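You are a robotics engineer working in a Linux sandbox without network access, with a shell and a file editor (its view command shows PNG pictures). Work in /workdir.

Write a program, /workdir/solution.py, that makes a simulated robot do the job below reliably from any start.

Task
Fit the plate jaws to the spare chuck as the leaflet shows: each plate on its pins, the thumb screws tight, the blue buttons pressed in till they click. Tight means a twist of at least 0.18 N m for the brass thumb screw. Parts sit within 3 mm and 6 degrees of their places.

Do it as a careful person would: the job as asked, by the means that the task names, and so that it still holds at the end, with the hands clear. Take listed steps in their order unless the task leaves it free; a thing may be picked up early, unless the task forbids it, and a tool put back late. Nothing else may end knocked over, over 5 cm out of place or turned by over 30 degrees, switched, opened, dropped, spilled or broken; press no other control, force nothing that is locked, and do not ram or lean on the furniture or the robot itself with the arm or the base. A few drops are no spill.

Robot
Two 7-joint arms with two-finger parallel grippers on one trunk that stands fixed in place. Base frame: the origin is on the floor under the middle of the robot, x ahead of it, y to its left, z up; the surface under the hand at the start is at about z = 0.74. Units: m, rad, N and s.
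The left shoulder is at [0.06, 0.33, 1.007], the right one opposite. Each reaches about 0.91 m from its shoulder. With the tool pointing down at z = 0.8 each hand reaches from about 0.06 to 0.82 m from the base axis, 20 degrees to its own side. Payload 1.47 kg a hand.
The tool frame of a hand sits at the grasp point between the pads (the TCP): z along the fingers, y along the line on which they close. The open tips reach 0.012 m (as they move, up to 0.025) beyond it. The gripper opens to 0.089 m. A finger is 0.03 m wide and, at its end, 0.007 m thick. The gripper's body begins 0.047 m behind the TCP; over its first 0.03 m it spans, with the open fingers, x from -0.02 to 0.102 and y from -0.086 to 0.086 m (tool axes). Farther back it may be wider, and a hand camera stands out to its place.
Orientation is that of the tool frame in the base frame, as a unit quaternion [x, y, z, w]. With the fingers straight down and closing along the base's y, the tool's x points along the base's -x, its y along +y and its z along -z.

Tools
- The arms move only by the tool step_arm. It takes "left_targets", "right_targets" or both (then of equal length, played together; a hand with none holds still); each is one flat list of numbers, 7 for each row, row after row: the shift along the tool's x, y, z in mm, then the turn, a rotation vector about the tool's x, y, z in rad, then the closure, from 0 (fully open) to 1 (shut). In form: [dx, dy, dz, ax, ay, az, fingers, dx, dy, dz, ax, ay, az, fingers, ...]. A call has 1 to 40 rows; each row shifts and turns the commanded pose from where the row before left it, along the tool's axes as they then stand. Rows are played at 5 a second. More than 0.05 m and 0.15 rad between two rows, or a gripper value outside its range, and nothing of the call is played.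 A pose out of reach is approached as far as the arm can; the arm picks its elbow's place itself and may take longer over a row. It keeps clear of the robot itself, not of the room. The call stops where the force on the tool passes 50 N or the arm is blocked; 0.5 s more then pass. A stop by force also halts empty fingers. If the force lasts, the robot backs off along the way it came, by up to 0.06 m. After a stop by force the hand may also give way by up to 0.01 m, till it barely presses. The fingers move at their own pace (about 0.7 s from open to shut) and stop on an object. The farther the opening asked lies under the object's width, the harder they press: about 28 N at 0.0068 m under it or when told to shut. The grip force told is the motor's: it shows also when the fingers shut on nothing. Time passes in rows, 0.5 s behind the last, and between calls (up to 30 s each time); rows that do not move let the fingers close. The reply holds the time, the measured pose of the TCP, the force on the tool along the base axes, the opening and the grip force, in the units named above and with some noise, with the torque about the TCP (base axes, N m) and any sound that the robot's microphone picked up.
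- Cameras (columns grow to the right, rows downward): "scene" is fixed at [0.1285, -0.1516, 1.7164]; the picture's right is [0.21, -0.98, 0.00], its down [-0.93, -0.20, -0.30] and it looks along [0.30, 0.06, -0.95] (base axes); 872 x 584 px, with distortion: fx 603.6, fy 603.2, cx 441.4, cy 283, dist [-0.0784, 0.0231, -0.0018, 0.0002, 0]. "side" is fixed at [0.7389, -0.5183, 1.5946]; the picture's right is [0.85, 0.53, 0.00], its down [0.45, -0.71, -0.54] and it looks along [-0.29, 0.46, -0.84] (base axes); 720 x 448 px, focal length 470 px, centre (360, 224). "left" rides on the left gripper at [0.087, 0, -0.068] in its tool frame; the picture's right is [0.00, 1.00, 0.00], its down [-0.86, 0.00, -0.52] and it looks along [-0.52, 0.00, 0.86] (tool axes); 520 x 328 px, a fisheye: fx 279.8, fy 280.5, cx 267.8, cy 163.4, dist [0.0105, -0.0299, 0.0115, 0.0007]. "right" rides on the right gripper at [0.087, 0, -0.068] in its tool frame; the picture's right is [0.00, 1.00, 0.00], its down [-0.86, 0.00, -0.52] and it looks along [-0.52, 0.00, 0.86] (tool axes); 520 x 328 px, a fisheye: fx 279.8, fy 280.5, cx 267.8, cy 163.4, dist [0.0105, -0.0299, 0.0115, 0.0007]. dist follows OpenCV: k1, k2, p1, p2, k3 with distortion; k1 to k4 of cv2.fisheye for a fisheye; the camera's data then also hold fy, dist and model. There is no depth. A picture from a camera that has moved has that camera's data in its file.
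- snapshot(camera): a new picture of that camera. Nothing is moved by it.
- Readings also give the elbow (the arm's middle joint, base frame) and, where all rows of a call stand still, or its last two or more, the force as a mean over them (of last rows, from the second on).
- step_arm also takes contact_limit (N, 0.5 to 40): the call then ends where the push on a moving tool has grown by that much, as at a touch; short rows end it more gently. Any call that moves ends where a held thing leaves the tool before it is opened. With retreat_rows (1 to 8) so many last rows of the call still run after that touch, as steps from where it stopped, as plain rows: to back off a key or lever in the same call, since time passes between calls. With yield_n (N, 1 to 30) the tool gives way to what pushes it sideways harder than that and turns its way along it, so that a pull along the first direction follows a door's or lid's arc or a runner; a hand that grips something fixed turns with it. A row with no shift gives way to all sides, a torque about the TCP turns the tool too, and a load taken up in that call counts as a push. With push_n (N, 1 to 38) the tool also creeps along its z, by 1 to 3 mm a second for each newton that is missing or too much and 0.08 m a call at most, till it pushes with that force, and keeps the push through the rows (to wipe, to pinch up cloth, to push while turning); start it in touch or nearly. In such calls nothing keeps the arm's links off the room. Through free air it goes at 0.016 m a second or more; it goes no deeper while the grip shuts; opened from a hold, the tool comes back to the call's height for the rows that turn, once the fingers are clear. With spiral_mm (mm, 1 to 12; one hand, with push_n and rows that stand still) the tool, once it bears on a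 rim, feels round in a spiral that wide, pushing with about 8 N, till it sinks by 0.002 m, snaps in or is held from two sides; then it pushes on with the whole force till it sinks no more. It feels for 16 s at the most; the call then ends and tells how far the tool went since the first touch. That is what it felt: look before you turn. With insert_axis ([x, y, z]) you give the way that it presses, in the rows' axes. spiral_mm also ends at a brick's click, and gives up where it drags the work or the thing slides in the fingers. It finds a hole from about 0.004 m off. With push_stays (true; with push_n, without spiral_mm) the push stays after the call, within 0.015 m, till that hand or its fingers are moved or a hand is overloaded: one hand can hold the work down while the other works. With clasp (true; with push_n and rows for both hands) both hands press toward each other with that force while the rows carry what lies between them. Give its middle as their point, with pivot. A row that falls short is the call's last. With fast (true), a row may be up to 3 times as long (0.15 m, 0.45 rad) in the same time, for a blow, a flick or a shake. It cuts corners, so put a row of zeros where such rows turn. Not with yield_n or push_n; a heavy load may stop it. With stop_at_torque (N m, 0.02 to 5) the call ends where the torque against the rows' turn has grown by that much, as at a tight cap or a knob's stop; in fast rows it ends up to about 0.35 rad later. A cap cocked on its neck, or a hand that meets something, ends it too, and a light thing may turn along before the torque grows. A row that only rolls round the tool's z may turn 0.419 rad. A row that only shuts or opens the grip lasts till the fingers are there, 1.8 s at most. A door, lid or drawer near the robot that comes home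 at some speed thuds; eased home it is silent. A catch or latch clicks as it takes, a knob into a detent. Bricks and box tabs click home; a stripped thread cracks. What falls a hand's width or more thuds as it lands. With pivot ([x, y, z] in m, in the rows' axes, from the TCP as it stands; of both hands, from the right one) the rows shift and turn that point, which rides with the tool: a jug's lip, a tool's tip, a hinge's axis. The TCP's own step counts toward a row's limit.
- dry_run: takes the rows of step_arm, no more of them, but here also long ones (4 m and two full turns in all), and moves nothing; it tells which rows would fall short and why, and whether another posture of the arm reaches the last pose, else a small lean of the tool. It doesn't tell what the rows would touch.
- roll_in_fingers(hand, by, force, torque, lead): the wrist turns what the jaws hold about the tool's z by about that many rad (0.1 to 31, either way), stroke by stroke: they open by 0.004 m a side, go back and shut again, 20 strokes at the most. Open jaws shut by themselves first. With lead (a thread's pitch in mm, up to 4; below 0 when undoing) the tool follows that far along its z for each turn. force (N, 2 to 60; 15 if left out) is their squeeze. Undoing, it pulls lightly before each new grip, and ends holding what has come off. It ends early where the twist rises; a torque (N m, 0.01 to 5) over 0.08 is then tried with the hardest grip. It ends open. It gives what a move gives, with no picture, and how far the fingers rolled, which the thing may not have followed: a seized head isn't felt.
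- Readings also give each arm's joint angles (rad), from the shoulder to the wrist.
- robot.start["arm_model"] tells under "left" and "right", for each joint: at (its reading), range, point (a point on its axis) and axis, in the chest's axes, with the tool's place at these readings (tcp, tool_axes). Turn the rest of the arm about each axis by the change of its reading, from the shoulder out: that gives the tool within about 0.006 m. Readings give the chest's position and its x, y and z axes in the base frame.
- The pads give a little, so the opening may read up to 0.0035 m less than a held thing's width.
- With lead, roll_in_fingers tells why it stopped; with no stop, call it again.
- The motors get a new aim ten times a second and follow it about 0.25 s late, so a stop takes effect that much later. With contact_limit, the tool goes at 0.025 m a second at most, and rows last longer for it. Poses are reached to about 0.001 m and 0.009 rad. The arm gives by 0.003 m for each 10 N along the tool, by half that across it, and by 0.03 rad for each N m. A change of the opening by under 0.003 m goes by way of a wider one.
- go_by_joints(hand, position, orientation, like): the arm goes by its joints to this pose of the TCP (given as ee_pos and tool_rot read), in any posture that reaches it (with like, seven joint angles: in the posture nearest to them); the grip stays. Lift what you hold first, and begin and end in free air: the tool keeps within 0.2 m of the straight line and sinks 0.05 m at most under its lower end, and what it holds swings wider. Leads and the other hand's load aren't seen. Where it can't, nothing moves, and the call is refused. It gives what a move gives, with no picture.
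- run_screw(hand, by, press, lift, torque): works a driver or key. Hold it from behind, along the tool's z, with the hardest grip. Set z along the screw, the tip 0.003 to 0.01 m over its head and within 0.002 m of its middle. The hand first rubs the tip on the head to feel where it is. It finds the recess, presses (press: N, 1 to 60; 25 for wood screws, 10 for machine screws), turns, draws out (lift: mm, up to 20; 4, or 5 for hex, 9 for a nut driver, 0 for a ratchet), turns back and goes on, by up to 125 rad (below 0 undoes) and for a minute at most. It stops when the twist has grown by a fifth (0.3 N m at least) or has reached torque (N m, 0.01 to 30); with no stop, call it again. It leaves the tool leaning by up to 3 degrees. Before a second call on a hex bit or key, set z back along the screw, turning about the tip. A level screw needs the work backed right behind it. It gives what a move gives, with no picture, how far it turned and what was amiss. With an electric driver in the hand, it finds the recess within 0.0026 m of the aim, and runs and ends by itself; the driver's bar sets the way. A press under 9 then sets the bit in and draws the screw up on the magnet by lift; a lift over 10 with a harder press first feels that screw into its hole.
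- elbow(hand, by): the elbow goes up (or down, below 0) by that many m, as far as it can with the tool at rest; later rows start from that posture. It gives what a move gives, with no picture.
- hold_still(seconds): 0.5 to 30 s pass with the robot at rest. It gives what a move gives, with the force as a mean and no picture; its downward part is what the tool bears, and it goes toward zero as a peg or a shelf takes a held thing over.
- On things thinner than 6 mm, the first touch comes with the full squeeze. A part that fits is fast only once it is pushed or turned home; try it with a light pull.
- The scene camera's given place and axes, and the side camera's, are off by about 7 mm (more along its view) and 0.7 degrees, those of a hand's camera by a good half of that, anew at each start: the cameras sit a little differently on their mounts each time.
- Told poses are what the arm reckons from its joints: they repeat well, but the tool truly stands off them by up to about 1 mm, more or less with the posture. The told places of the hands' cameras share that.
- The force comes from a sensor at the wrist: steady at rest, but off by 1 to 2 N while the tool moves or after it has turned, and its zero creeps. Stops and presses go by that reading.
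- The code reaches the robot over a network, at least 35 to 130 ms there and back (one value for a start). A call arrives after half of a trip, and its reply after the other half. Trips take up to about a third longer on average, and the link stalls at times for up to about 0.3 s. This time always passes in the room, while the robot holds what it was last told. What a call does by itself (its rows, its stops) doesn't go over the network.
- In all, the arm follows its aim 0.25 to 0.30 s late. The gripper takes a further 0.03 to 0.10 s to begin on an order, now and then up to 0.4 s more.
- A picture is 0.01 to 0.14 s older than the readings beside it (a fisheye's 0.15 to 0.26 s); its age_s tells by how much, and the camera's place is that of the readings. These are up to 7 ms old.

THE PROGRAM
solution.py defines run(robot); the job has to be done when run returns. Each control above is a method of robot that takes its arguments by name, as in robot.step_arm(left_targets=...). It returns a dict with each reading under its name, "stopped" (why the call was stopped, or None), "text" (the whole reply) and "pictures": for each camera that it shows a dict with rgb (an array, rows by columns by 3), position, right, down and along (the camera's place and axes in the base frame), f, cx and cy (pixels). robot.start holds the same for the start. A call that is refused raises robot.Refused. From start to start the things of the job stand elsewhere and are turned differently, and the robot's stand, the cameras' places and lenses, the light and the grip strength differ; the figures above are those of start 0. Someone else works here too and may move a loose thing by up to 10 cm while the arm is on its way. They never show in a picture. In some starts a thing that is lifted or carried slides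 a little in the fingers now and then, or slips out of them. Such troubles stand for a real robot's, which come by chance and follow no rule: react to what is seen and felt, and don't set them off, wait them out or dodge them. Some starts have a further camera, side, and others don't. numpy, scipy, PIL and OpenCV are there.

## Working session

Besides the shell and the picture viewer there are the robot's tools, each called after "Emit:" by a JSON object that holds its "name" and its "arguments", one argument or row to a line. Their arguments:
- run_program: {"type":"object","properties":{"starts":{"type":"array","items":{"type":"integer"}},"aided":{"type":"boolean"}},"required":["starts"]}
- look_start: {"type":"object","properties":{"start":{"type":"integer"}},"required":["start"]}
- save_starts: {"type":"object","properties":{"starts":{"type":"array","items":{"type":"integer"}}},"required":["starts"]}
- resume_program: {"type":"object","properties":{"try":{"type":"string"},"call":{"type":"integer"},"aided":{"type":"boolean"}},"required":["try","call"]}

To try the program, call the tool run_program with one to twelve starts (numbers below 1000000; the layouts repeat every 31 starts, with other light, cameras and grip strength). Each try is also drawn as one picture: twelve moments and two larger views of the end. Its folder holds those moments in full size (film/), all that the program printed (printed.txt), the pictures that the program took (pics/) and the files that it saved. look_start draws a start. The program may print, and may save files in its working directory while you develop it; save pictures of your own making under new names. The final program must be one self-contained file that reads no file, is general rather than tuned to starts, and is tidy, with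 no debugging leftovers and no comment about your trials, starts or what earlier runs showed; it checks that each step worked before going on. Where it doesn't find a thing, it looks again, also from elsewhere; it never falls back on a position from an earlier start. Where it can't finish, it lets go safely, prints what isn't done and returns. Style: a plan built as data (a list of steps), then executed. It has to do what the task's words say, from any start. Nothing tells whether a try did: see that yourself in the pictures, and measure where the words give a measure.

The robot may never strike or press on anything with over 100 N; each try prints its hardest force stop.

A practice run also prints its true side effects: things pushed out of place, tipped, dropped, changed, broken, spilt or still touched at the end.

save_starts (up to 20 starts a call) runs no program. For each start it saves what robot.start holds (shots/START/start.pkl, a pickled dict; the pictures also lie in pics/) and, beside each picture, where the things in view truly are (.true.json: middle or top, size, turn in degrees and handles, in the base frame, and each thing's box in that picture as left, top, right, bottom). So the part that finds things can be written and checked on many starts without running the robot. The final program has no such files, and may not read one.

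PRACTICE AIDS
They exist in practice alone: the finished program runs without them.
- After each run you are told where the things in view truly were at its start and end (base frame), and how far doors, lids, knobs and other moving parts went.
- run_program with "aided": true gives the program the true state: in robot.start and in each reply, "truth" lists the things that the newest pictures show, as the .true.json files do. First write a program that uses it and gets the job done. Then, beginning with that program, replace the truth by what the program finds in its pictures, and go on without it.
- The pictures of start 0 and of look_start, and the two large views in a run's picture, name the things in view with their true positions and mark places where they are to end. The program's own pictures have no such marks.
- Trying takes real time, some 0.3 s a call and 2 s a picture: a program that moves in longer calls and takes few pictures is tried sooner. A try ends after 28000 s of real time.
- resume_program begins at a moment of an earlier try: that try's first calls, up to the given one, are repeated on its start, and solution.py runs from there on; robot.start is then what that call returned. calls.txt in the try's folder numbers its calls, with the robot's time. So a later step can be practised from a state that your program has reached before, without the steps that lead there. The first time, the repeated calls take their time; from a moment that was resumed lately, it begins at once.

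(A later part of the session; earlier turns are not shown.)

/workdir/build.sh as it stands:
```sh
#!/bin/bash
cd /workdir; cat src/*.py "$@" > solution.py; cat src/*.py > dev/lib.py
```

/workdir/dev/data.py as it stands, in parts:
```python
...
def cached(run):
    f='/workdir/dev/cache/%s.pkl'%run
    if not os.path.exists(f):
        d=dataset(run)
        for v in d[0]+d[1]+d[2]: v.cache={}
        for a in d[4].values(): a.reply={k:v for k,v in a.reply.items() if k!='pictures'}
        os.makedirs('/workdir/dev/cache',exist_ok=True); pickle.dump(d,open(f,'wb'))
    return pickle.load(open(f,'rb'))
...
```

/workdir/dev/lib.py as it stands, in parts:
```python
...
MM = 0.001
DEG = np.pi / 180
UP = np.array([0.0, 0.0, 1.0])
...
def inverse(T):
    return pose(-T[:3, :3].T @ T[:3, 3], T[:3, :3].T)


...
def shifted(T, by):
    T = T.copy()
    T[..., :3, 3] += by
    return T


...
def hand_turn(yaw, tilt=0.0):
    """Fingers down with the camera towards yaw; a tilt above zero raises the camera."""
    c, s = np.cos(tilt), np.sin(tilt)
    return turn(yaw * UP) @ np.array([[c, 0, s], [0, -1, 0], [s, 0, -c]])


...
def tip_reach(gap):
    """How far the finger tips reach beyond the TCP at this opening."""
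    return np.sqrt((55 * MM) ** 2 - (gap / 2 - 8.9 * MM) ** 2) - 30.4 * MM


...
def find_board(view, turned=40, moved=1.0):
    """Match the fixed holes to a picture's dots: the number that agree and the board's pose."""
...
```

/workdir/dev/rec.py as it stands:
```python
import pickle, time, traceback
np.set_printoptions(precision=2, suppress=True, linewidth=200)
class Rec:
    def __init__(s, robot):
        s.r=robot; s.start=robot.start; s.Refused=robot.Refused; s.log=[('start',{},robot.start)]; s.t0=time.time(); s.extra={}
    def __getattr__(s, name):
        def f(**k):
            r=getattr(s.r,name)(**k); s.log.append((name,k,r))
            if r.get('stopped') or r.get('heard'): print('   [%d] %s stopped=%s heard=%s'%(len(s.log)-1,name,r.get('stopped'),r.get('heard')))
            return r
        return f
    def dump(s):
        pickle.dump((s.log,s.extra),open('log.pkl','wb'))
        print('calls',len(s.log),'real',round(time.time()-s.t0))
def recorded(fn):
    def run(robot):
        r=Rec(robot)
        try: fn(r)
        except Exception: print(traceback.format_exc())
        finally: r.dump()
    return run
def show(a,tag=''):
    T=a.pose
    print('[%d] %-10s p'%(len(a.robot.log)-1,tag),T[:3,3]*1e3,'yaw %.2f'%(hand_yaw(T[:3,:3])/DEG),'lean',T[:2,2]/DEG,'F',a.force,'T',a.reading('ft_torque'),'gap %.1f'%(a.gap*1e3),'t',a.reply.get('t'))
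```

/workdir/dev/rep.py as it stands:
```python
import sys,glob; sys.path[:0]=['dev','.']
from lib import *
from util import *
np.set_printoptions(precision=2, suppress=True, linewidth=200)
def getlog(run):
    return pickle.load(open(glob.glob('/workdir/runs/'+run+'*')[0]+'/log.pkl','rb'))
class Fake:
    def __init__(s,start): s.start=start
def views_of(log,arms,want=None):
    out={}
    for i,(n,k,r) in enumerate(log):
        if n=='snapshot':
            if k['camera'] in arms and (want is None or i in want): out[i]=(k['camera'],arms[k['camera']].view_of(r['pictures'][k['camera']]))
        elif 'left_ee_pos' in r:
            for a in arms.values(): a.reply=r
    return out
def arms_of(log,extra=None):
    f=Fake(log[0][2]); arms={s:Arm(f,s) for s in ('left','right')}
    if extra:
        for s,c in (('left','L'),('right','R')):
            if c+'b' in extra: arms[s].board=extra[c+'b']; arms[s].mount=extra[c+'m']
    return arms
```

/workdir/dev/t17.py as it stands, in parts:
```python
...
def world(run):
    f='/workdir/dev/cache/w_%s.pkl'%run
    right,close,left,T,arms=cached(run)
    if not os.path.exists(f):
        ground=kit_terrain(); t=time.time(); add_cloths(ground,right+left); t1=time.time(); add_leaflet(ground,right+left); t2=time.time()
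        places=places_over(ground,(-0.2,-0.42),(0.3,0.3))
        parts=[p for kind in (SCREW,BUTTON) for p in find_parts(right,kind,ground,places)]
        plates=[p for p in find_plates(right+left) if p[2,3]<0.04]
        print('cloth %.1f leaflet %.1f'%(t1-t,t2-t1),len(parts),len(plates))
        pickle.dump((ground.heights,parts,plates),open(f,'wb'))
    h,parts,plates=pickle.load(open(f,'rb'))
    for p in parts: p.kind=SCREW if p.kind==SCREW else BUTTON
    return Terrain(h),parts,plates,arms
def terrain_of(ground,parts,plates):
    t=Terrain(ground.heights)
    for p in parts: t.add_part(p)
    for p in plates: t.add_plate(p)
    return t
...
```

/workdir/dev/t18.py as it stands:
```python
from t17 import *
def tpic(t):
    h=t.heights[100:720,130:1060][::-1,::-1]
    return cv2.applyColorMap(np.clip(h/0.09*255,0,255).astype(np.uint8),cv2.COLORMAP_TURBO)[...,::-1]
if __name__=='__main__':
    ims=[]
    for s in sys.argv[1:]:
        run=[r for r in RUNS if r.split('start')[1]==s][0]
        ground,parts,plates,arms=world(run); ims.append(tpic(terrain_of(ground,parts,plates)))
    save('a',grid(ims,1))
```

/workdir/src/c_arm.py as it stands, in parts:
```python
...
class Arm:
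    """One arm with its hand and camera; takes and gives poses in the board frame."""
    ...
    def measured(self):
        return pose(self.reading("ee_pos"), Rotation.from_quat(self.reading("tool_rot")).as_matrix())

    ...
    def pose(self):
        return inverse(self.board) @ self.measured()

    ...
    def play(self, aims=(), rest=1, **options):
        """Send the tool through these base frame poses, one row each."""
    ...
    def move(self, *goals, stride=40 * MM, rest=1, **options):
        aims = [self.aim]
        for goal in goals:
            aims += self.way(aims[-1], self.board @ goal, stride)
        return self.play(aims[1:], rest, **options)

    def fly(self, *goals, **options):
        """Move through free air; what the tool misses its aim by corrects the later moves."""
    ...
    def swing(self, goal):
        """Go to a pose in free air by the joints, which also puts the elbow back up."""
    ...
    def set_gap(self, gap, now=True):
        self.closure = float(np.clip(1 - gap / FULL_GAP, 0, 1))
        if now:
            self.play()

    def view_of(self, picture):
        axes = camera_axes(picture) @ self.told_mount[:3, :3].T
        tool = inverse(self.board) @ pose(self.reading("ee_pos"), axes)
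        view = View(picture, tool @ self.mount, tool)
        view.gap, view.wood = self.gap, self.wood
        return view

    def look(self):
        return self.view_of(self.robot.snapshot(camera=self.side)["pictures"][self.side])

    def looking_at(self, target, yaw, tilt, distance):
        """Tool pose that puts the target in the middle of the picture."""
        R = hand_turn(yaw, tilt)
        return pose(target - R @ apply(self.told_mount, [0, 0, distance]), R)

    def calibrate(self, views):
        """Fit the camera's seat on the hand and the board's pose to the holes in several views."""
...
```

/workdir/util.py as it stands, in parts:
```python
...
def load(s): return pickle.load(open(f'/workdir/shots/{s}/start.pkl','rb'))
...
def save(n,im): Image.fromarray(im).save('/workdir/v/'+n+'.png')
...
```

```bash
cd /workdir && sed -i 's/    for p in parts: p.kind=SCREW/    for a in arms.values(): a.postures={}\n    for p in parts: p.kind=SCREW/' dev/t17.py; time python dev/t17.py | cut -c1-200
```

```text
023_start0 12
   PARK thumb [147. -93.  26.] lean 64 h -108 | right w12 risk 24.2 bend -180 x 0 d -7.7 yaw -18 tilt 13 roll -25 -> [  89. -138.   48.] lean 90 h -90 4.8s
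            then right w26 risk 12.2 bend 40 x -4 d 2.0 yaw -90 tilt 49 roll 0 -> [  60. -220.   52.] lean 0 0.0s
   PARK thumb [  48. -305.    6.] lean 179 h -99 | right w6 risk 23.0 bend -170 x -9 d -13.7 yaw 81 tilt -9 roll 0 -> [  89. -235.   49.] lean 115 h 90 1.7s
            then right w26 risk 12.0 bend 30 x -8 d 3.5 yaw 90 tilt 59 roll 0 -> [  60. -220.   52.] lean 0 0.0s
   PARK thumb [-94.  15.  40.] lean 0 h -82 | right w26 risk 7.8 bend 0 x 4 d 5.5 yaw 7 tilt 0 roll 0 -> [  60. -220.   52.] lean 0 0.2s
   PARK butto [-162.  -87.    9.] lean 85 h 3 | right w20 risk 20.1 bend 90 x 4 d 3.5 yaw 3 tilt -4 roll 0 -> [  89. -232.   45.] lean 90 h 90 2.2s
            then right w20 risk 16.0 bend 30 x -8 d -3.5 yaw 90 tilt 59 roll 0 -> [-100. -187.   37.] lean 0 0.0s
   PARK butto [ -89. -303.    9.] lean 179 h 57 | right w5 risk 26.9 bend -170 x -10 d -12.3 yaw 87 tilt -10 roll 0 -> [  89. -235.   48.] lean 115 h 90 2.2s
            then right w20 risk 16.0 bend 30 x -8 d -3.5 yaw 90 tilt 59 roll 0 -> [-100. -239.   37.] lean 0 0.0s
   PARK butto [-163.  -10.    9.] lean 84 h 0 | right w20 risk 19.6 bend 90 x 4 d 3.5 yaw 0 tilt -5 roll 0 -> [  89. -232.   45.] lean 90 h 90 1.9s
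            then right w20 risk 16.0 bend 30 x -8 d -3.5 yaw 90 tilt 59 roll 0 -> [-100. -187.   37.] lean 0 0.0s
   PARK butto [-162. -236.    9.] lean 84 h -1 | right w20 risk 19.6 bend 90 x 4 d 3.5 yaw -1 tilt -5 roll 0 -> [  89. -232.   45.] lean 90 h 90 1.7s
            then right w20 risk 16.0 bend 30 x -8 d -3.5 yaw 90 tilt 59 roll 0 -> [-100. -187.   37.] lean 0 0.0s
cloth 1.1 leaflet 0.2 12 4
023_start2 12
        thumb [  21. -169.   38.] lean 38 h 3 | left w26 risk 4.2 bend 10 x -8 d 5.5 yaw 3 tilt 28 roll 0 -> [ -0. -54.  99.] lean 0 0.4s
   PARK butto [-55. -92.  29.] lean 0 h -54 | left w20 risk 9.2 bend 10 x 4 d 5.5 yaw -84 tilt -9 roll 0 -> [-100. -187.   37.] lean 0 1.1s
        butto [-137.  -89.   29.] lean 0 h -55 | left w20 risk 4.8 bend 0 x -0 d 5.5 yaw -70 tilt 0 roll 0 -> [-36. -75.  91.] lean 0 0.6s
   PARK butto [-165. -218.    9.] lean 83 h 33 | left w20 risk 19.8 bend -90 x -8 d 5.5 yaw -146 tilt 6 roll 0 -> [-110. -161.   36.] lean 90 h 0 3.9s
            then left w20 risk 15.3 bend -60 x -12 d 0.5 yaw 180 tilt -29 roll 0 -> [-100. -187.   37.] lean 0 0.0s
cloth 1.2 leaflet 0.2 12 4
023_start35 12
        butto [  66. -100.   29.] lean 0 h 13 | right w20 risk 8.4 bend -10 x 0 d 2.0 yaw 103 tilt 9 roll 0 -> [-36. -75.  91.] lean 0 0.5s
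        butto [-46. -98.  29.] lean 0 h -65 | right w20 risk 7.5 bend 0 x 12 d 2.0 yaw 69 tilt 0 roll 0 -> [-36. -75.  91.] lean 0 0.2s
        butto [-92. -49.  29.] lean 0 h -43 | right w20 risk 12.6 bend -10 x 8 d -1.5 yaw 32 tilt 10 roll 0 -> [-36. -75.  91.] lean 0 0.3s
   PARK butto [-160. -248.    8.] lean 83 h -16 | left w20 risk 20.9 bend -80 x -8 d 3.5 yaw 163 tilt -3 roll 0 -> [ -73. -249.   36.] lean 90 h 90 1.3s
            then right w20 risk 16.1 bend 40 x -4 d -3.5 yaw 90 tilt 49 roll 0 -> [-100. -239.   37.] lean 0 0.0s
cloth 1.1 leaflet 0.1 12 4
023_start6 12
   PARK thumb [  54. -300.    6.] lean 179 h -107 | right w6 risk 20.2 bend 150 x -22 d -13.4 yaw 87 tilt 30 roll 0 -> [  89. -235.   49.] lean 115 h 90 1.3s
            then right w26 risk 12.0 bend 30 x -8 d 3.5 yaw 90 tilt 59 roll 0 -> [  60. -220.   52.] lean 0 0.0s
   PARK butto [-19. -90.  22.] lean 80 h -90 | right w20 risk 21.1 bend -80 x -0 d 5.5 yaw 89 tilt 0 roll 0 -> [  89. -232.   45.] lean 90 h 90 1.5s
            then right w20 risk 15.9 bend 30 x -8 d -3.5 yaw 90 tilt 59 roll 0 -> [-100. -187.   37.] lean 0 0.0s
   PARK butto [-161.  -83.    9.] lean 85 h -17 | right w20 risk 20.5 bend 90 x 8 d 5.5 yaw -17 tilt -4 roll 0 -> [  89. -232.   45.] lean 90 h 90 1.1s
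            then right w20 risk 15.9 bend 30 x -8 d -3.5 yaw 90 tilt 59 roll 0 -> [-100. -187.   37.] lean 0 0.0s
   PARK butto [ 151. -172.   29.] lean 0 h -30 | right w20 risk 13.7 bend 20 x 12 d -3.5 yaw 0 tilt -19 roll 0 -> [-100. -187.   37.] lean 0 0.5s
        butto [-133. -268.   28.] lean 0 h -19 | left w20 risk 4.9 bend 0 x -8 d 5.5 yaw -139 tilt 0 roll 0 -> [-36. -75.  91.] lean 0 0.5s
   PARK butto [-157. -205.    9.] lean 84 h 4 | left w20 risk 20.6 bend 90 x 8 d 5.5 yaw 4 tilt -5 roll 0 -> [  89. -232.   45.] lean 90 h 90 1.0s
            then right w20 risk 15.9 bend 30 x -8 d -3.5 yaw 90 tilt 59 roll 0 -> [-100. -187.   37.] lean 0 0.0s
cloth 1.1 leaflet 0.1 12 4
024_start103 12
        thumb [128.  72.  39.] lean 0 h -102 | left w26 risk 3.9 bend 0 x -4 d 5.5 yaw -12 tilt 0 roll 0 -> [ -0. -54.  99.] lean 0 0.6s
   PARK butto [  67. -110.   28.] lean 0 h -5 | right w20 risk 10.6 bend -10 x -12 d 5.5 yaw 99 tilt 9 roll 0 -> [-100. -239.   37.] lean 0 0.4s
   PARK butto [ 200. -255.    9.] lean 88 h 179 | right w20 risk 19.5 bend -90 x -0 d 3.5 yaw 0 tilt 1 roll 0 -> [  89. -232.   45.] lean 90 h 90 1.7s
            then right w20 risk 15.9 bend 30 x -8 d -3.5 yaw 90 tilt 59 roll 0 -> [-100. -239.   37.] lean 0 0.0s
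   PARK butto [-138. -321.   11.] lean 179 h 75 | right w20 risk 23.0 bend 150 x 0 d 0.5 yaw -30 tilt 30 roll 0 -> [  89. -235.   48.] lean 115 h 90 1.2s
            then right w20 risk 15.9 bend 30 x -8 d -3.5 yaw 90 tilt 59 roll 0 -> [-100. -239.   37.] lean 0 0.0s
cloth 1.1 leaflet 0.1 12 4
024_start143 12
   PARK thumb [ 231. -209.    6.] lean 179 h -35 | right w6 risk 19.6 bend -150 x 6 d -13.4 yaw -94 tilt -30 roll 0 -> [  89. -235.   49.] lean 115 h 90 2.5s
            then right w26 risk 12.0 bend 30 x -8 d 3.5 yaw 90 tilt 59 roll 0 -> [  60. -220.   52.] lean 0 0.0s
   PARK thumb [-16. -99.  40.] lean 0 h -83 | right w26 risk 7.8 bend 0 x 4 d 5.5 yaw 52 tilt 0 roll 0 -> [  60. -220.   52.] lean 0 0.2s
   PARK thumb [  44. -305.    6.] lean 179 h -131 | right w6 risk 22.6 bend -170 x -9 d -15.7 yaw 94 tilt -9 roll 0 -> [  89. -235.   49.] lean 115 h 90 1.3s
            then right w26 risk 12.0 bend 30 x -8 d 3.5 yaw 90 tilt 59 roll 0 -> [  60. -220.   52.] lean 0 0.0s
   PARK butto [ 151. -159.   29.] lean 0 h -71 | right w20 risk 15.2 bend -20 x -12 d -3.5 yaw 3 tilt 20 roll 0 -> [  60. -220.   46.] lean 0 0.9s
   PARK butto [ -11. -304.    9.] lean 179 h 86 | right w5 risk 26.2 bend -170 x -10 d -12.3 yaw 101 tilt -10 roll 0 -> [  89. -235.   48.] lean 115 h 90 1.7s
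            then right w20 risk 15.2 bend -60 x -12 d 0.5 yaw -90 tilt -29 roll 0 -> [  60. -220.   46.] lean 0 0.0s
cloth 1.1 leaflet 0.1 12 4
024_start175 12
   PARK thumb [128. -69.  26.] lean 66 h -4 | right w26 risk 9.2 bend 40 x 0 d 3.5 yaw -4 tilt 26 roll 0 -> [  60. -220.   52.] lean 0 0.2s
   PARK butto [ 152. -147.   29.] lean 0 h -77 | right w20 risk 13.7 bend -20 x -12 d -3.5 yaw -1 tilt 20 roll 0 -> [ -48. -239.   37.] lean 0 0.4s
   PARK butto [   5. -298.    9.] lean 83 h 88 | NONE!!!! 1.8s
        butto [-159. -282.   17.] lean 0 h -17 | left w20 risk 4.9 bend 0 x 8 d 5.5 yaw -2 tilt 0 roll 0 -> [-36. -75.  91.] lean 0 0.6s
   PARK butto [-162.   10.    9.] lean 85 h 0 | right w20 risk 19.6 bend 90 x 4 d 3.5 yaw 0 tilt -4 roll 0 -> [  89. -232.   45.] lean 90 h 90 0.9s
            then right w20 risk 15.9 bend 30 x -8 d -3.5 yaw 90 tilt 59 roll 0 -> [ -48. -239.   37.] lean 0 0.0s
cloth 1.1 leaflet 0.1 12 4
024_start207 12
   PARK thumb [  56. -301.    6.] lean 179 h -134 | right w6 risk 20.7 bend -170 x -5 d -13.7 yaw 91 tilt -9 roll 0 -> [  89. -235.   49.] lean 115 h 90 1.0s
            then right w26 risk 12.0 bend 30 x -8 d 3.5 yaw 90 tilt 59 roll 0 -> [  60. -150.   52.] lean 0 0.0s
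   PARK butto [   0. -102.   29.] lean 0 h -6 | right w20 risk 10.2 bend 0 x 4 d 0.5 yaw 68 tilt 0 roll 0 -> [-100. -239.   37.] lean 0 0.2s
   PARK butto [-113.  -90.   21.] lean 81 h -93 | right w20 risk 28.3 bend -80 x 4 d 2.0 yaw 89 tilt 0 roll -14 -> [  89. -232.   45.] lean 90 h 90 1.0s
            then right w20 risk 15.9 bend 30 x -8 d -3.5 yaw 90 tilt 59 roll 0 -> [-100. -239.   37.] lean 0 0.0s
   PARK butto [ 152. -121.   29.] lean 0 h -11 | left w20 risk 14.1 bend -40 x -16 d -1.5 yaw 3 tilt 40 roll 0 -> [-100. -187.   37.] lean 0 0.4s
cloth 1.1 leaflet 0.1 12 4
024_start242 12
   PARK thumb [-102. -309.   12.] lean 87 h 92 | right w26 risk 21.5 bend 90 x -8 d 5.5 yaw 92 tilt -2 roll 0 -> [  89. -232.   48.] lean 90 h 90 1.9s
            then right w26 risk 12.0 bend 30 x -8 d 3.5 yaw 90 tilt 59 roll 0 -> [  60. -150.   52.] lean 0 0.0s
   PARK butto [ 47. -92.  29.] lean 0 h 6 | right w20 risk 9.2 bend 0 x -8 d 5.5 yaw 6 tilt 0 roll 0 -> [ -48. -239.   37.] lean 0 0.4s
   PARK butto [ 148. -264.   29.] lean 1 h -30 | right w20 risk 14.5 bend 30 x 16 d -3.5 yaw -15 tilt -28 roll 0 -> [ -48. -239.   37.] lean 0 0.5s
cloth 1.1 leaflet 0.1 11 4
024_start275 11
   PARK butto [ -8. -94.  29.] lean 0 h 47 | right w20 risk 9.8 bend 10 x 8 d 3.5 yaw 92 tilt -9 roll 0 -> [ -48. -239.   37.] lean 0 0.3s
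   PARK butto [-122. -303.    8.] lean 83 h 91 | right w20 risk 24.9 bend 90 x -4 d 3.5 yaw 91 tilt -6 roll 0 -> [  89. -232.   45.] lean 90 h 90 1.7s
            then right w20 risk 15.3 bend -60 x -12 d 0.5 yaw -90 tilt -29 roll 0 -> [ -48. -239.   37.] lean 0 0.0s
cloth 0.9 leaflet 0.1 12 4
024_start293 12
   PARK butto [-168. -119.    9.] lean 85 h 21 | right w20 risk 19.4 bend 90 x 4 d 3.5 yaw 21 tilt -4 roll 0 -> [  89. -232.   45.] lean 90 h 90 2.3s
            then right w20 risk 15.2 bend -60 x -12 d 0.5 yaw -90 tilt -29 roll 0 -> [ 118. -220.   46.] lean 0 0.0s
   PARK butto [-97.   9.  29.] lean 0 h -61 | right w20 risk 8.7 bend 0 x 8 d 5.5 yaw 13 tilt 0 roll 0 -> [ 118. -220.   46.] lean 0 0.2s
   PARK butto [142.  14.  29.] lean 0 h 24 | NONE!!!! 3.4s
cloth 1.0 leaflet 0.1 12 4
024_start324 12
   PARK butto [-168. -120.    9.] lean 84 h 20 | right w20 risk 18.9 bend 90 x 4 d 3.5 yaw 20 tilt -5 roll 0 -> [  89. -232.   45.] lean 90 h 90 0.7s
            then right w20 risk 15.2 bend -60 x -12 d 0.5 yaw -90 tilt -29 roll 0 -> [ 118. -220.   46.] lean 0 0.0s
   PARK butto [-97.   9.  29.] lean 0 h 42 | right w20 risk 8.7 bend 0 x 4 d 5.5 yaw 11 tilt 0 roll 0 -> [ 118. -220.   46.] lean 0 0.2s
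   PARK butto [142.  14.  29.] lean 0 h 37 | NONE!!!! 4.4s
cloth 1.0 leaflet 0.1 12 4
024_start363 12
        butto [-134.  -95.   29.] lean 0 h 18 | left w20 risk 4.8 bend 0 x 0 d 5.5 yaw -56 tilt 0 roll 0 -> [-36. -75.  91.] lean 0 0.5s
   PARK butto [ 151. -238.   29.] lean 2 h -34 | right w20 risk 14.1 bend 40 x 16 d -1.5 yaw -4 tilt -37 roll 1 -> [ -48. -239.   37.] lean 0 1.1s
        butto [-155. -190.   17.] lean 0 h -113 | left w20 risk 5.2 bend 10 x 12 d 3.5 yaw -8 tilt -10 roll 0 -> [-36. -75.  91.] lean 0 0.5s
   PARK butto [95. 30. 29.] lean 0 h 58 | right w20 risk 8.7 bend 10 x 8 d 5.5 yaw 27 tilt -9 roll 0 -> [ -48. -239.   37.] lean 0 0.5s
cloth 1.1 leaflet 0.1 12 4
024_start38 12
   PARK thumb [134. -79.  26.] lean 68 h 1 | left w26 risk 15.0 bend 40 x -8 d 0.5 yaw -4 tilt 26 roll -13 -> [  60. -150.   52.] lean 0 0.7s
        butto [108. -59.  29.] lean 0 h -25 | right w20 risk 8.4 bend 20 x 4 d -1.5 yaw -25 tilt -19 roll 0 -> [-36. -75.  91.] lean 0 0.3s
   PARK butto [ -35. -304.    8.] lean 82 h 93 | NONE!!!! 2.3s
cloth 1.2 leaflet 0.1 12 4
024_start402 12
        butto [151. -32.  28.] lean 0 h 8 | right w20 risk 7.1 bend 0 x 12 d 3.5 yaw -6 tilt 0 roll 0 -> [-36. -75.  91.] lean 0 0.2s
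        butto [-154. -271.   16.] lean 0 h -114 | left w20 risk 5.2 bend 10 x 12 d 3.5 yaw 5 tilt -10 roll 0 -> [-36. -75.  91.] lean 0 0.5s
cloth 1.1 leaflet 0.1 12 4
024_start71 12
   PARK butto [128. -90.  22.] lean 82 h 8 | left w20 risk 17.1 bend 40 x -4 d -3.5 yaw 8 tilt 42 roll 0 -> [ 118. -220.   46.] lean 0 0.4s
   PARK butto [ 96. -33.  29.] lean 0 h 5 | right w20 risk 8.7 bend 0 x -8 d 5.5 yaw 5 tilt 0 roll 0 -> [ 118. -220.   46.] lean 0 0.2s
   PARK butto [-163.    2.    8.] lean 83 h -1 | right w20 risk 19.4 bend 90 x 4 d 3.5 yaw -1 tilt -6 roll 0 -> [  89. -232.   45.] lean 90 h 90 0.8s
            then right w20 risk 15.2 bend -60 x -12 d 0.5 yaw -90 tilt -29 roll 0 -> [ 118. -220.   46.] lean 0 0.0s
   PARK butto [-174. -261.    9.] lean 176 h 43 | left w20 risk 22.6 bend -170 x -8 d 2.0 yaw -91 tilt -7 roll 2 -> [  89. -235.   48.] lean 115 h 90 2.0s
            then right w20 risk 15.2 bend -60 x -12 d 0.5 yaw -90 tilt -29 roll 0 -> [ 118. -220.   46.] lean 0 0.0s
real	2m55.977s
user	3m4.791s
sys	0m1.504s
```

```bash
cd /workdir && python - <<'EOF'
import sys; sys.path[:0]=['dev','.']
from t18 import *
ims=[]
for s in ('175','38','275'):
    run=[r for r in RUNS if r.split('start')[1]==s][0]
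    ground,parts,plates,arms=world(run); right,close,left,T,_=cached(run)
    t=tpic(terrain_of(ground,parts,plates))[:,600:]
    ims.append(np.hstack([cv2.resize(t,(349,656)),np.vstack([right[0].rgb,right[8].rgb])]))
save('a',np.hstack(ims[:2])); save('b',ims[2])
EOF
```

```text
(no output)
```

View /workdir/v/a.png

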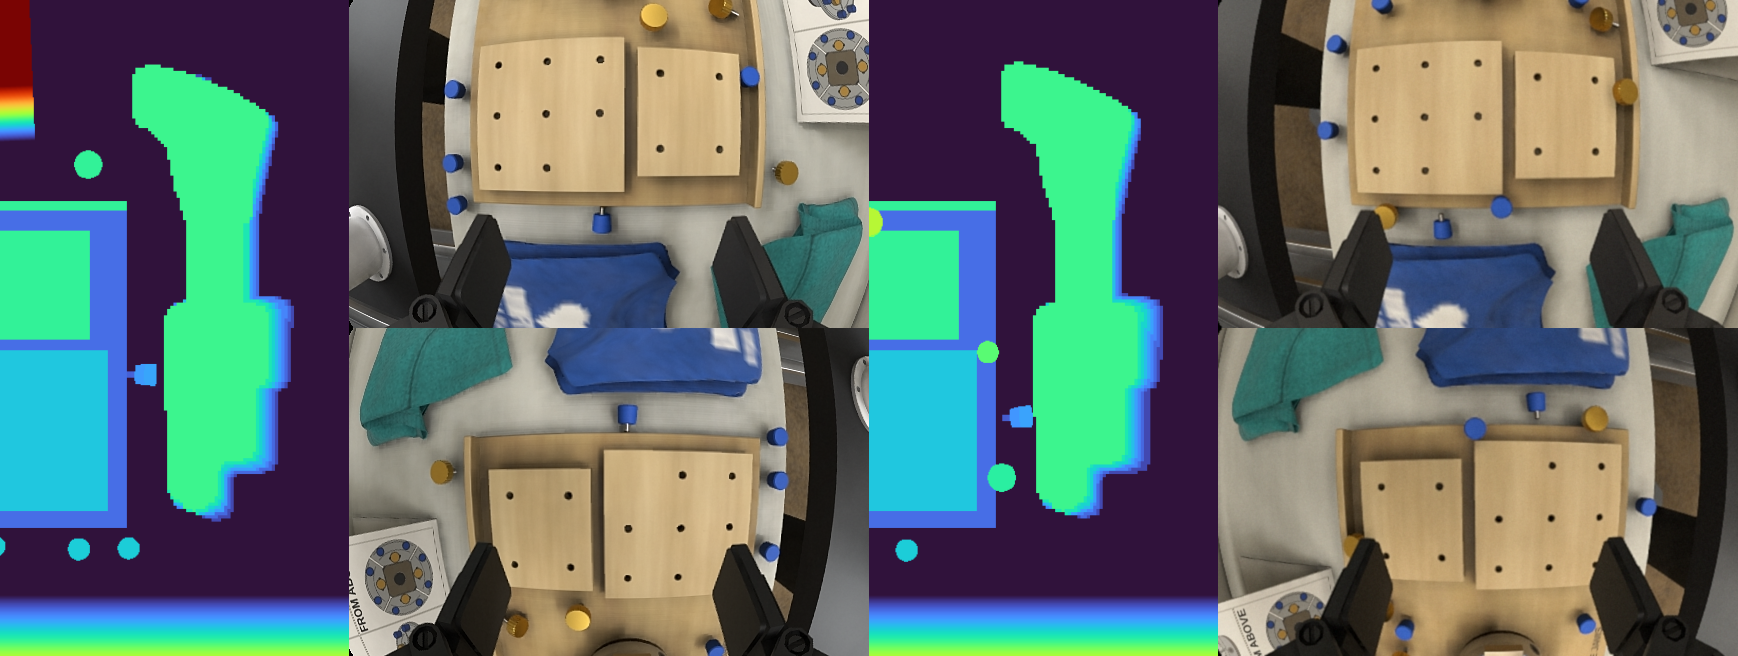

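View /workdir/v/b.png

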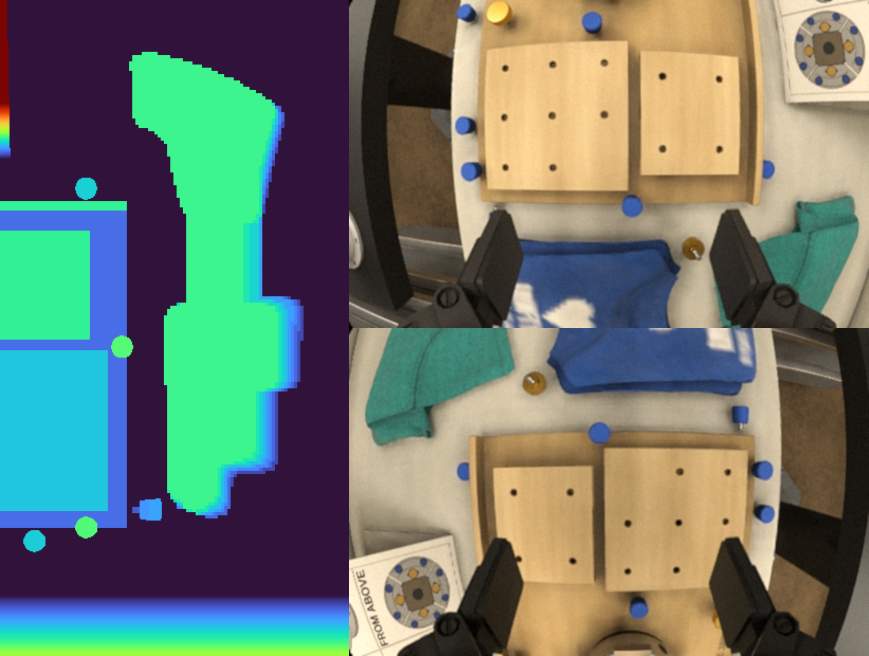

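```bash
cd /workdir && cat > dev/e11.py <<'EOF'
RV=[(20,-230,90,25,270),(-70,-200,90,10,230),(110,-200,90,10,230),(90,-110,0,20,270),(-60,-110,0,20,270),(20,-220,-90,25,270)]
@recorded
def run(robot):
    L,R=Arm(robot,'left'),Arm(robot,'right')
    v=R.view_of(robot.start['pictures']['right']); sc,B=find_board(v); print(sc,B[:3,3])
    L.board=R.board=R.board@B
    base=lambda p,yaw: inverse(L.board)@pose(p,hand_turn(yaw))
    L.swing(base([0.35,0.40,1.0],-90*DEG))
    views=[]
    for tx,ty,yaw,tilt,d in RV:
        R.fly(R.looking_at(np.array([tx,ty,25])*MM,yaw*DEG,tilt*DEG,d*MM)); views.append(R.look())
    R.calibrate(views)
    R.set_gap(0,False); reach=tip_reach(0)
    def at(x,y,z,yaw=0): return pose(np.array([x,y,z])*MM+reach*UP,hand_turn(yaw*DEG))
    R.fly(at(-50,-350,80))
    for y in (-360,-325,-318,-313):
        R.fly(at(-50,y,50)); R.move(at(-50,y,3),stride=4*MM,contact_limit=4); show(R,'down %d'%y); print('     tip z %.1f'%((R.pose[2,3]-reach)*1e3)); R.fly(shifted(R.pose,[0,0,0.05-R.pose[2,3]+reach]))
    for z in (5,20):
        R.fly(at(-50,-297,50)); R.fly(at(-50,-297,z)); R.move(at(-50,-320,z),stride=2*MM,contact_limit=2.5); show(R,'side'); R.fly(at(-50,-297,z))
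    R.look()
    R.fly(at(-50,-297,50)); R.fly(at(-50,-297,50,90)); R.move(at(-50,-298,5,90),stride=4*MM,contact_limit=4); show(R,'in')
    R.move(at(-50,-288,5,90),stride=1*MM,contact_limit=3); show(R,'board'); R.fly(at(-50,-298,5,90)); R.fly(at(-50,-298,80,90))
    R.fly(base([0.6,-0.45,1.0],0))
    r=R.move(base([0.86,-0.45,1.0],0)); print(r['text'][:900]); print(R.aim[:3,3],R.measured()[:3,3])
    r=R.play([shifted(R.aim,[-0.03,0,0])]); print(r['text'][:600]); print(R.aim[:3,3],R.measured()[:3,3])
    r=robot.hold_still(seconds=0.5); R.reply=r; print(R.measured()[:3,3])
    r=R.play([shifted(R.aim,[-0.03,0,0])]); print(R.aim[:3,3],R.measured()[:3,3])
    r=R.play([shifted(R.aim,[-0.04*k,0,0]) for k in (1,2,3)]); print(R.aim[:3,3],R.measured()[:3,3])
EOF
./build.sh dev/rec.py dev/e11.py
```

```text
(no output)
```

Emit:
{"name": "run_program", "arguments": {
  "starts": [1]
}}

```text
start 1: the program ran to its end; ended at 74 s after 47 calls; force stops 0; side effects: none; picture: runs/025_start1/film.png
truly, at the start (base frame, m): aluminium jaw plate middle [0.373, 0.273, 0.765], turned -90.0 degrees; aluminium jaw plate middle [0.521, 0.273, 0.765], turned -90.0 degrees; aluminium jaw plate middle [0.373, 0.18, 0.765], turned -90.0 degrees; aluminium jaw plate middle [0.521, 0.18, 0.765], turned -90.0 degrees; brass thumb screw middle [0.276, 0.067, 0.757], turned 0.0 degrees; brass thumb screw middle [0.281, -0.063, 0.757], turned -148.0 degrees; brass thumb screw middle [0.334, 0.045, 0.769], turned 67.0 degrees; brass thumb screw middle [0.499, -0.236, 0.769], turned -134.0 degrees; blue rubber button middle [0.574, 0.122, 0.765], turned 15.0 degrees; blue rubber button middle [0.341, -0.021, 0.765], turned 149.0 degrees; blue rubber button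 middle [0.33, -0.256, 0.753], turned -71.0 degrees; blue rubber button middle [0.513, -0.074, 0.765], turned 120.0 degrees; blue rubber button middle [0.284, -0.155, 0.753], turned -164.0 degrees; blue rubber button middle [0.555, -0.02, 0.765], turned 100.0 degrees; blue rubber button middle [0.445, -0.26, 0.749], turned 179.0 degrees; blue rubber button middle [0.576, -0.221, 0.765], turned -130.0 degrees
truly, at the end (base frame, m): aluminium jaw plate middle [0.373, 0.273, 0.765], turned -90.0 degrees; aluminium jaw plate middle [0.521, 0.273, 0.765], turned -90.0 degrees; aluminium jaw plate middle [0.373, 0.18, 0.765], turned -90.0 degrees; aluminium jaw plate middle [0.521, 0.18, 0.765], turned -90.0 degrees; brass thumb screw middle [0.276, 0.067, 0.757], turned 0.0 degrees; brass thumb screw middle [0.281, -0.063, 0.757], turned -148.0 degrees; brass thumb screw middle [0.334, 0.045, 0.769], turned 67.0 degrees; brass thumb screw middle [0.499, -0.236, 0.769], turned -134.0 degrees; blue rubber button middle [0.574, 0.122, 0.765], turned 15.0 degrees; blue rubber button middle [0.341, -0.021, 0.765], turned 149.0 degrees; blue rubber button middle [0.33, -0.256, 0.753], turned -71.0 degrees; blue rubber button middle [0.513, -0.074, 0.765], turned 120.0 degrees; blue rubber button middle [0.284, -0.155, 0.753], turned -164.0 degrees; blue rubber button middle [0.555, -0.02, 0.765], turned 100.0 degrees; blue rubber button middle [0.445, -0.26, 0.749], turned 179.0 degrees; blue rubber button middle [0.576, -0.221, 0.765], turned -130.0 degrees
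lean [ 0.02 -0.2 ] F [-0.2 -0.5  1.5] T [ 0.01  0.02 -0.02] gap 0.0 t 37.2
     tip z 13.8
[29] side       p [ -50.33 -319.4    28.86] yaw 0.07 lean [ 0.02 -0.09] F [-0.2  0.4 -0.3] T [-0.07 -0.03 -0.01] gap 0.0 t 43.8
[33] side       p [ -49.94 -320.08   44.26] yaw 0.19 lean [-0.1   0.14] F [-0.  -0.2  0.1] T [ 0.03  0.   -0.01] gap 0.0 t 50.4
[38] in         p [ -49.92 -298.1    28.43] yaw 90.12 lean [ 0.34 -0.09] F [ 0.1 -0.1  0.5] T [0.01 0.01 0.01] gap 0.0 t 59.4
   [39] step_arm stopped=stopped in row 6 (right hand): the force on the tool changed by as much as was asked; the commanded pose now lies on the row's line, as far along as the tool got heard=None
[39] board      p [ -50.02 -295.5    28.42] yaw 90.12 lean [ 0.26 -0.17] F [ 0.2 -0.6 -0.1] T [ 0.02 -0.01 -0.01] gap 0.0 t 61.1
t: 68.5
left_ee_pos: [0.3497, 0.4006, 0.9997]
left_tool_rot: [0.708, -0.707, 0.001, 0.001]
left_ft_force: [-0.3, -0.3, 0.2]
left_ft_torque: [0.0, 0.01, 0.03]
left_finger_gap: 0.0888
left_gripper_force: 0.1
left_joint angles: [-0.204, -0.621, -0.028, 2.498, -0.016, 1.264, -1.791]
left_elbow: [-0.066, 0.306, 1.276]
right_ee_pos: [0.728, -0.4518, 0.9986]
right_tool_rot: [1.0, 0.001, 0.001, -0.002]
right_ft_force: [-0.1, 0.6, 0.3]
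right_ft_torque: [-0.03, -0.04, -0.02]
right_finger_gap: 0.0
right_gripper_force: 22.6
right_joint angles: [2.808, -1.098, -2.215, 0.361, -0.819, 1.81, -0.04]
right_elbow: [0.3342, -0.3802, 1.113]
right hand out of reach, approached as far as the arm can: row 4 (row 4: the arm is stretched; short by 0.022 m and 0.0 rad)
right joints allow a turn about the tool's z of: [3.142, -2.967]
chest position: [0.0001, -0.0, 1.007]
chest axes: [[1.0, 0.0001, 0.0], [-0.0001, 1
[ 0.86 -0.45  1.  ] [ 0.73 -0.45  1.  ]
t: 69.8
left_ee_pos: [0.3499, 0.4001, 0.9996]
left_tool_rot: [-0.707, 0.707, -0.001, -0.001]
left_ft_force: [-0.5, -0.2, -0.1]
left_ft_torque: [-0.02, -0.02, 0.03]
left_finger_gap: 0.0888
left_gripper_force: 0.0
left_joint angles: [-0.202, -0.621, -0.028, 2.498, -0.016, 1.265, -1.791]
left_elbow: [-0.065, 0.3059, 1.2759]
right_ee_pos: [0.6979, -0.4521, 0.9993]
right_tool_rot: [1.0, 0.0, 0.001, -0.001]
right_ft_force: [-0.2, 0.2, -0.1]
right_ft_torque: [0.02, -0.04, -0.01]
right_finger_gap: 0.0
right_gripper_force: 22.4
right_joint angles: [2.478, -0.876, -2.128, 0.953, -0.709, 1.609, 0.101]
ri
[ 0.83 -0.45  1.  ] [ 0.7  -0.45  1.  ]
[ 0.7  -0.45  1.  ]
[ 0.8  -0.45  1.  ] [ 0.67 -0.45  1.  ]
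[ 0.68 -0.45  1.  ] [ 0.55 -0.45  1.  ]
calls 48 real 136
```

```bash
cd /workdir && head -20 runs/025_start1/printed.txt | cut -c1-200; python - <<'EOF'
import sys; sys.path[:0]=['dev','.']
from rep import *
log,ex=getlog('025')
for i in (-5,):
    r=log[i][2]; print([ (k,v) for k,v in r.items() if k not in ('pictures','text')][-12:]); print(r['text'][-700:])
for run in sorted(glob.glob('runs/02[345]*')):
    log,ex=pickle.load(open(run+'/log.pkl','rb')); print(run,max(r.get('right_gripper_force',0) for n,k,r in log),end='; ')
EOF
```

```text
15.382203181395987 [0.43 0.04 0.  ]
   [16] step_arm stopped=stopped in row 4 (right hand): the force on the tool changed by as much as was asked; the commanded pose now lies on the row's line, as far along as the tool got heard=None
[16] down -360  p [ -49.97 -360.24   65.52] yaw 0.07 lean [ 0.02 -0.09] F [-0.3 -0.1  1.1] T [0.02 0.05 0.  ] gap 0.0 t 24.8
     tip z 41.6
   [19] step_arm stopped=stopped in row 4 (right hand): the force on the tool changed by as much as was asked; the commanded pose now lies on the row's line, as far along as the tool got heard=None
[19] down -325  p [ -49.85 -324.74   66.27] yaw 0.07 lean [ 0.13 -0.09] F [-0.  -0.1  0. ] T [0.01 0.   0.  ] gap 0.0 t 28.3
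     tip z 42.4
   [22] step_arm stopped=stopped in row 6 (right hand): the force on the tool changed by as much as was asked; the commanded pose now lies on the row's line, as far along as the tool got heard=None
[22] down -318  p [ -49.94 -317.96   58.36] yaw 0.07 lean [-0.33  0.26] F [-0.1 -0.2  0.1] T [ 0.03 -0.01  0.  ] gap 0.0 t 32.2
     tip z 34.5
   [25] step_arm stopped=stopped in row 11 (right hand): the force on the tool changed by as much as was asked; the commanded pose now lies on the row's line, as far along as the tool got heard=None
[25] down -313  p [ -49.73 -313.19   37.65] yaw 0.07 lean [ 0.02 -0.2 ] F [-0.2 -0.5  1.5] T [ 0.01  0.02 -0.02] gap 0.0 t 37.2
     tip z 13.8
[29] side       p [ -50.33 -319.4    28.86] yaw 0.07 lean [ 0.02 -0.09] F [-0.2  0.4 -0.3] T [-0.07 -0.03 -0.01] gap 0.0 t 43.8
[33] side       p [ -49.94 -320.08   44.26] yaw 0.19 lean [-0.1   0.14] F [-0.  -0.2  0.1] T [ 0.03  0.   -0.01] gap 0.0 t 50.4
[38] in         p [ -49.92 -298.1    28.43] yaw 90.12 lean [ 0.34 -0.09] F [ 0.1 -0.1  0.5] T [0.01 0.01 0.01] gap 0.0 t 59.4
   [39] step_arm stopped=stopped in row 6 (right hand): the force on the tool changed by as much as was asked; the commanded pose now lies on the row's line, as far along as the tool got heard=None
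[39] board      p [ -50.02 -295.5    28.42] yaw 90.12 lean [ 0.26 -0.17] F [ 0.2 -0.6 -0.1] T [ 0.02 -0.01 -0.01] gap 0.0 t 61.1
t: 68.5
left_ee_pos: [0.3497, 0.4006, 0.9997]
[('right_ee_pos', [0.728, -0.4518, 0.9986]), ('right_tool_rot', [1.0, 0.001, 0.001, -0.002]), ('right_ft_force', [-0.1, 0.6, 0.3]), ('right_ft_torque', [-0.03, -0.04, -0.02]), ('right_finger_gap', 0.0), ('right_gripper_force', 22.6), ('right_joint angles', [2.808, -1.098, -2.215, 0.361, -0.819, 1.81, -0.04]), ('right_elbow', [0.3342, -0.3802, 1.113]), ('right hand out of reach, approached as far as the arm can', 'row 4 (row 4: the arm is stretched; short by 0.022 m and 0.0 rad)'), ("right joints allow a turn about the tool's z of", [3.142, -2.967]), ('chest position', [0.0001, -0.0, 1.007]), ('chest axes', [[1.0, 0.0001, 0.0], [-0.0001, 1.0, 0.0], [0.0, 0.0, 1.0]])]
-0.204, -0.621, -0.028, 2.498, -0.016, 1.264, -1.791]
left_elbow: [-0.066, 0.306, 1.276]
right_ee_pos: [0.728, -0.4518, 0.9986]
right_tool_rot: [1.0, 0.001, 0.001, -0.002]
right_ft_force: [-0.1, 0.6, 0.3]
right_ft_torque: [-0.03, -0.04, -0.02]
right_finger_gap: 0.0
right_gripper_force: 22.6
right_joint angles: [2.808, -1.098, -2.215, 0.361, -0.819, 1.81, -0.04]
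right_elbow: [0.3342, -0.3802, 1.113]
right hand out of reach, approached as far as the arm can: row 4 (row 4: the arm is stretched; short by 0.022 m and 0.0 rad)
right joints allow a turn about the tool's z of: [3.142, -2.967]
chest position: [0.0001, -0.0, 1.007]
chest axes: [[1.0, 0.0001, 0.0], [-0.0001, 1.0, 0.0], [0.0, 0.0, 1.0]]
runs/023_start0 0.2; runs/023_start2 0.2; runs/023_start35 0.1; runs/023_start6 0.2; runs/024_start103 0.2; runs/024_start143 0.1; runs/024_start175 0.2; runs/024_start207 0.2; runs/024_start242 0.2; runs/024_start275 0.1; runs/024_start293 0.2; runs/024_start324 0.2; runs/024_start363 0.2; runs/024_start38 0.2; runs/024_start402 0.2; runs/024_start71 0.2; runs/025_start1 23.3; 
```

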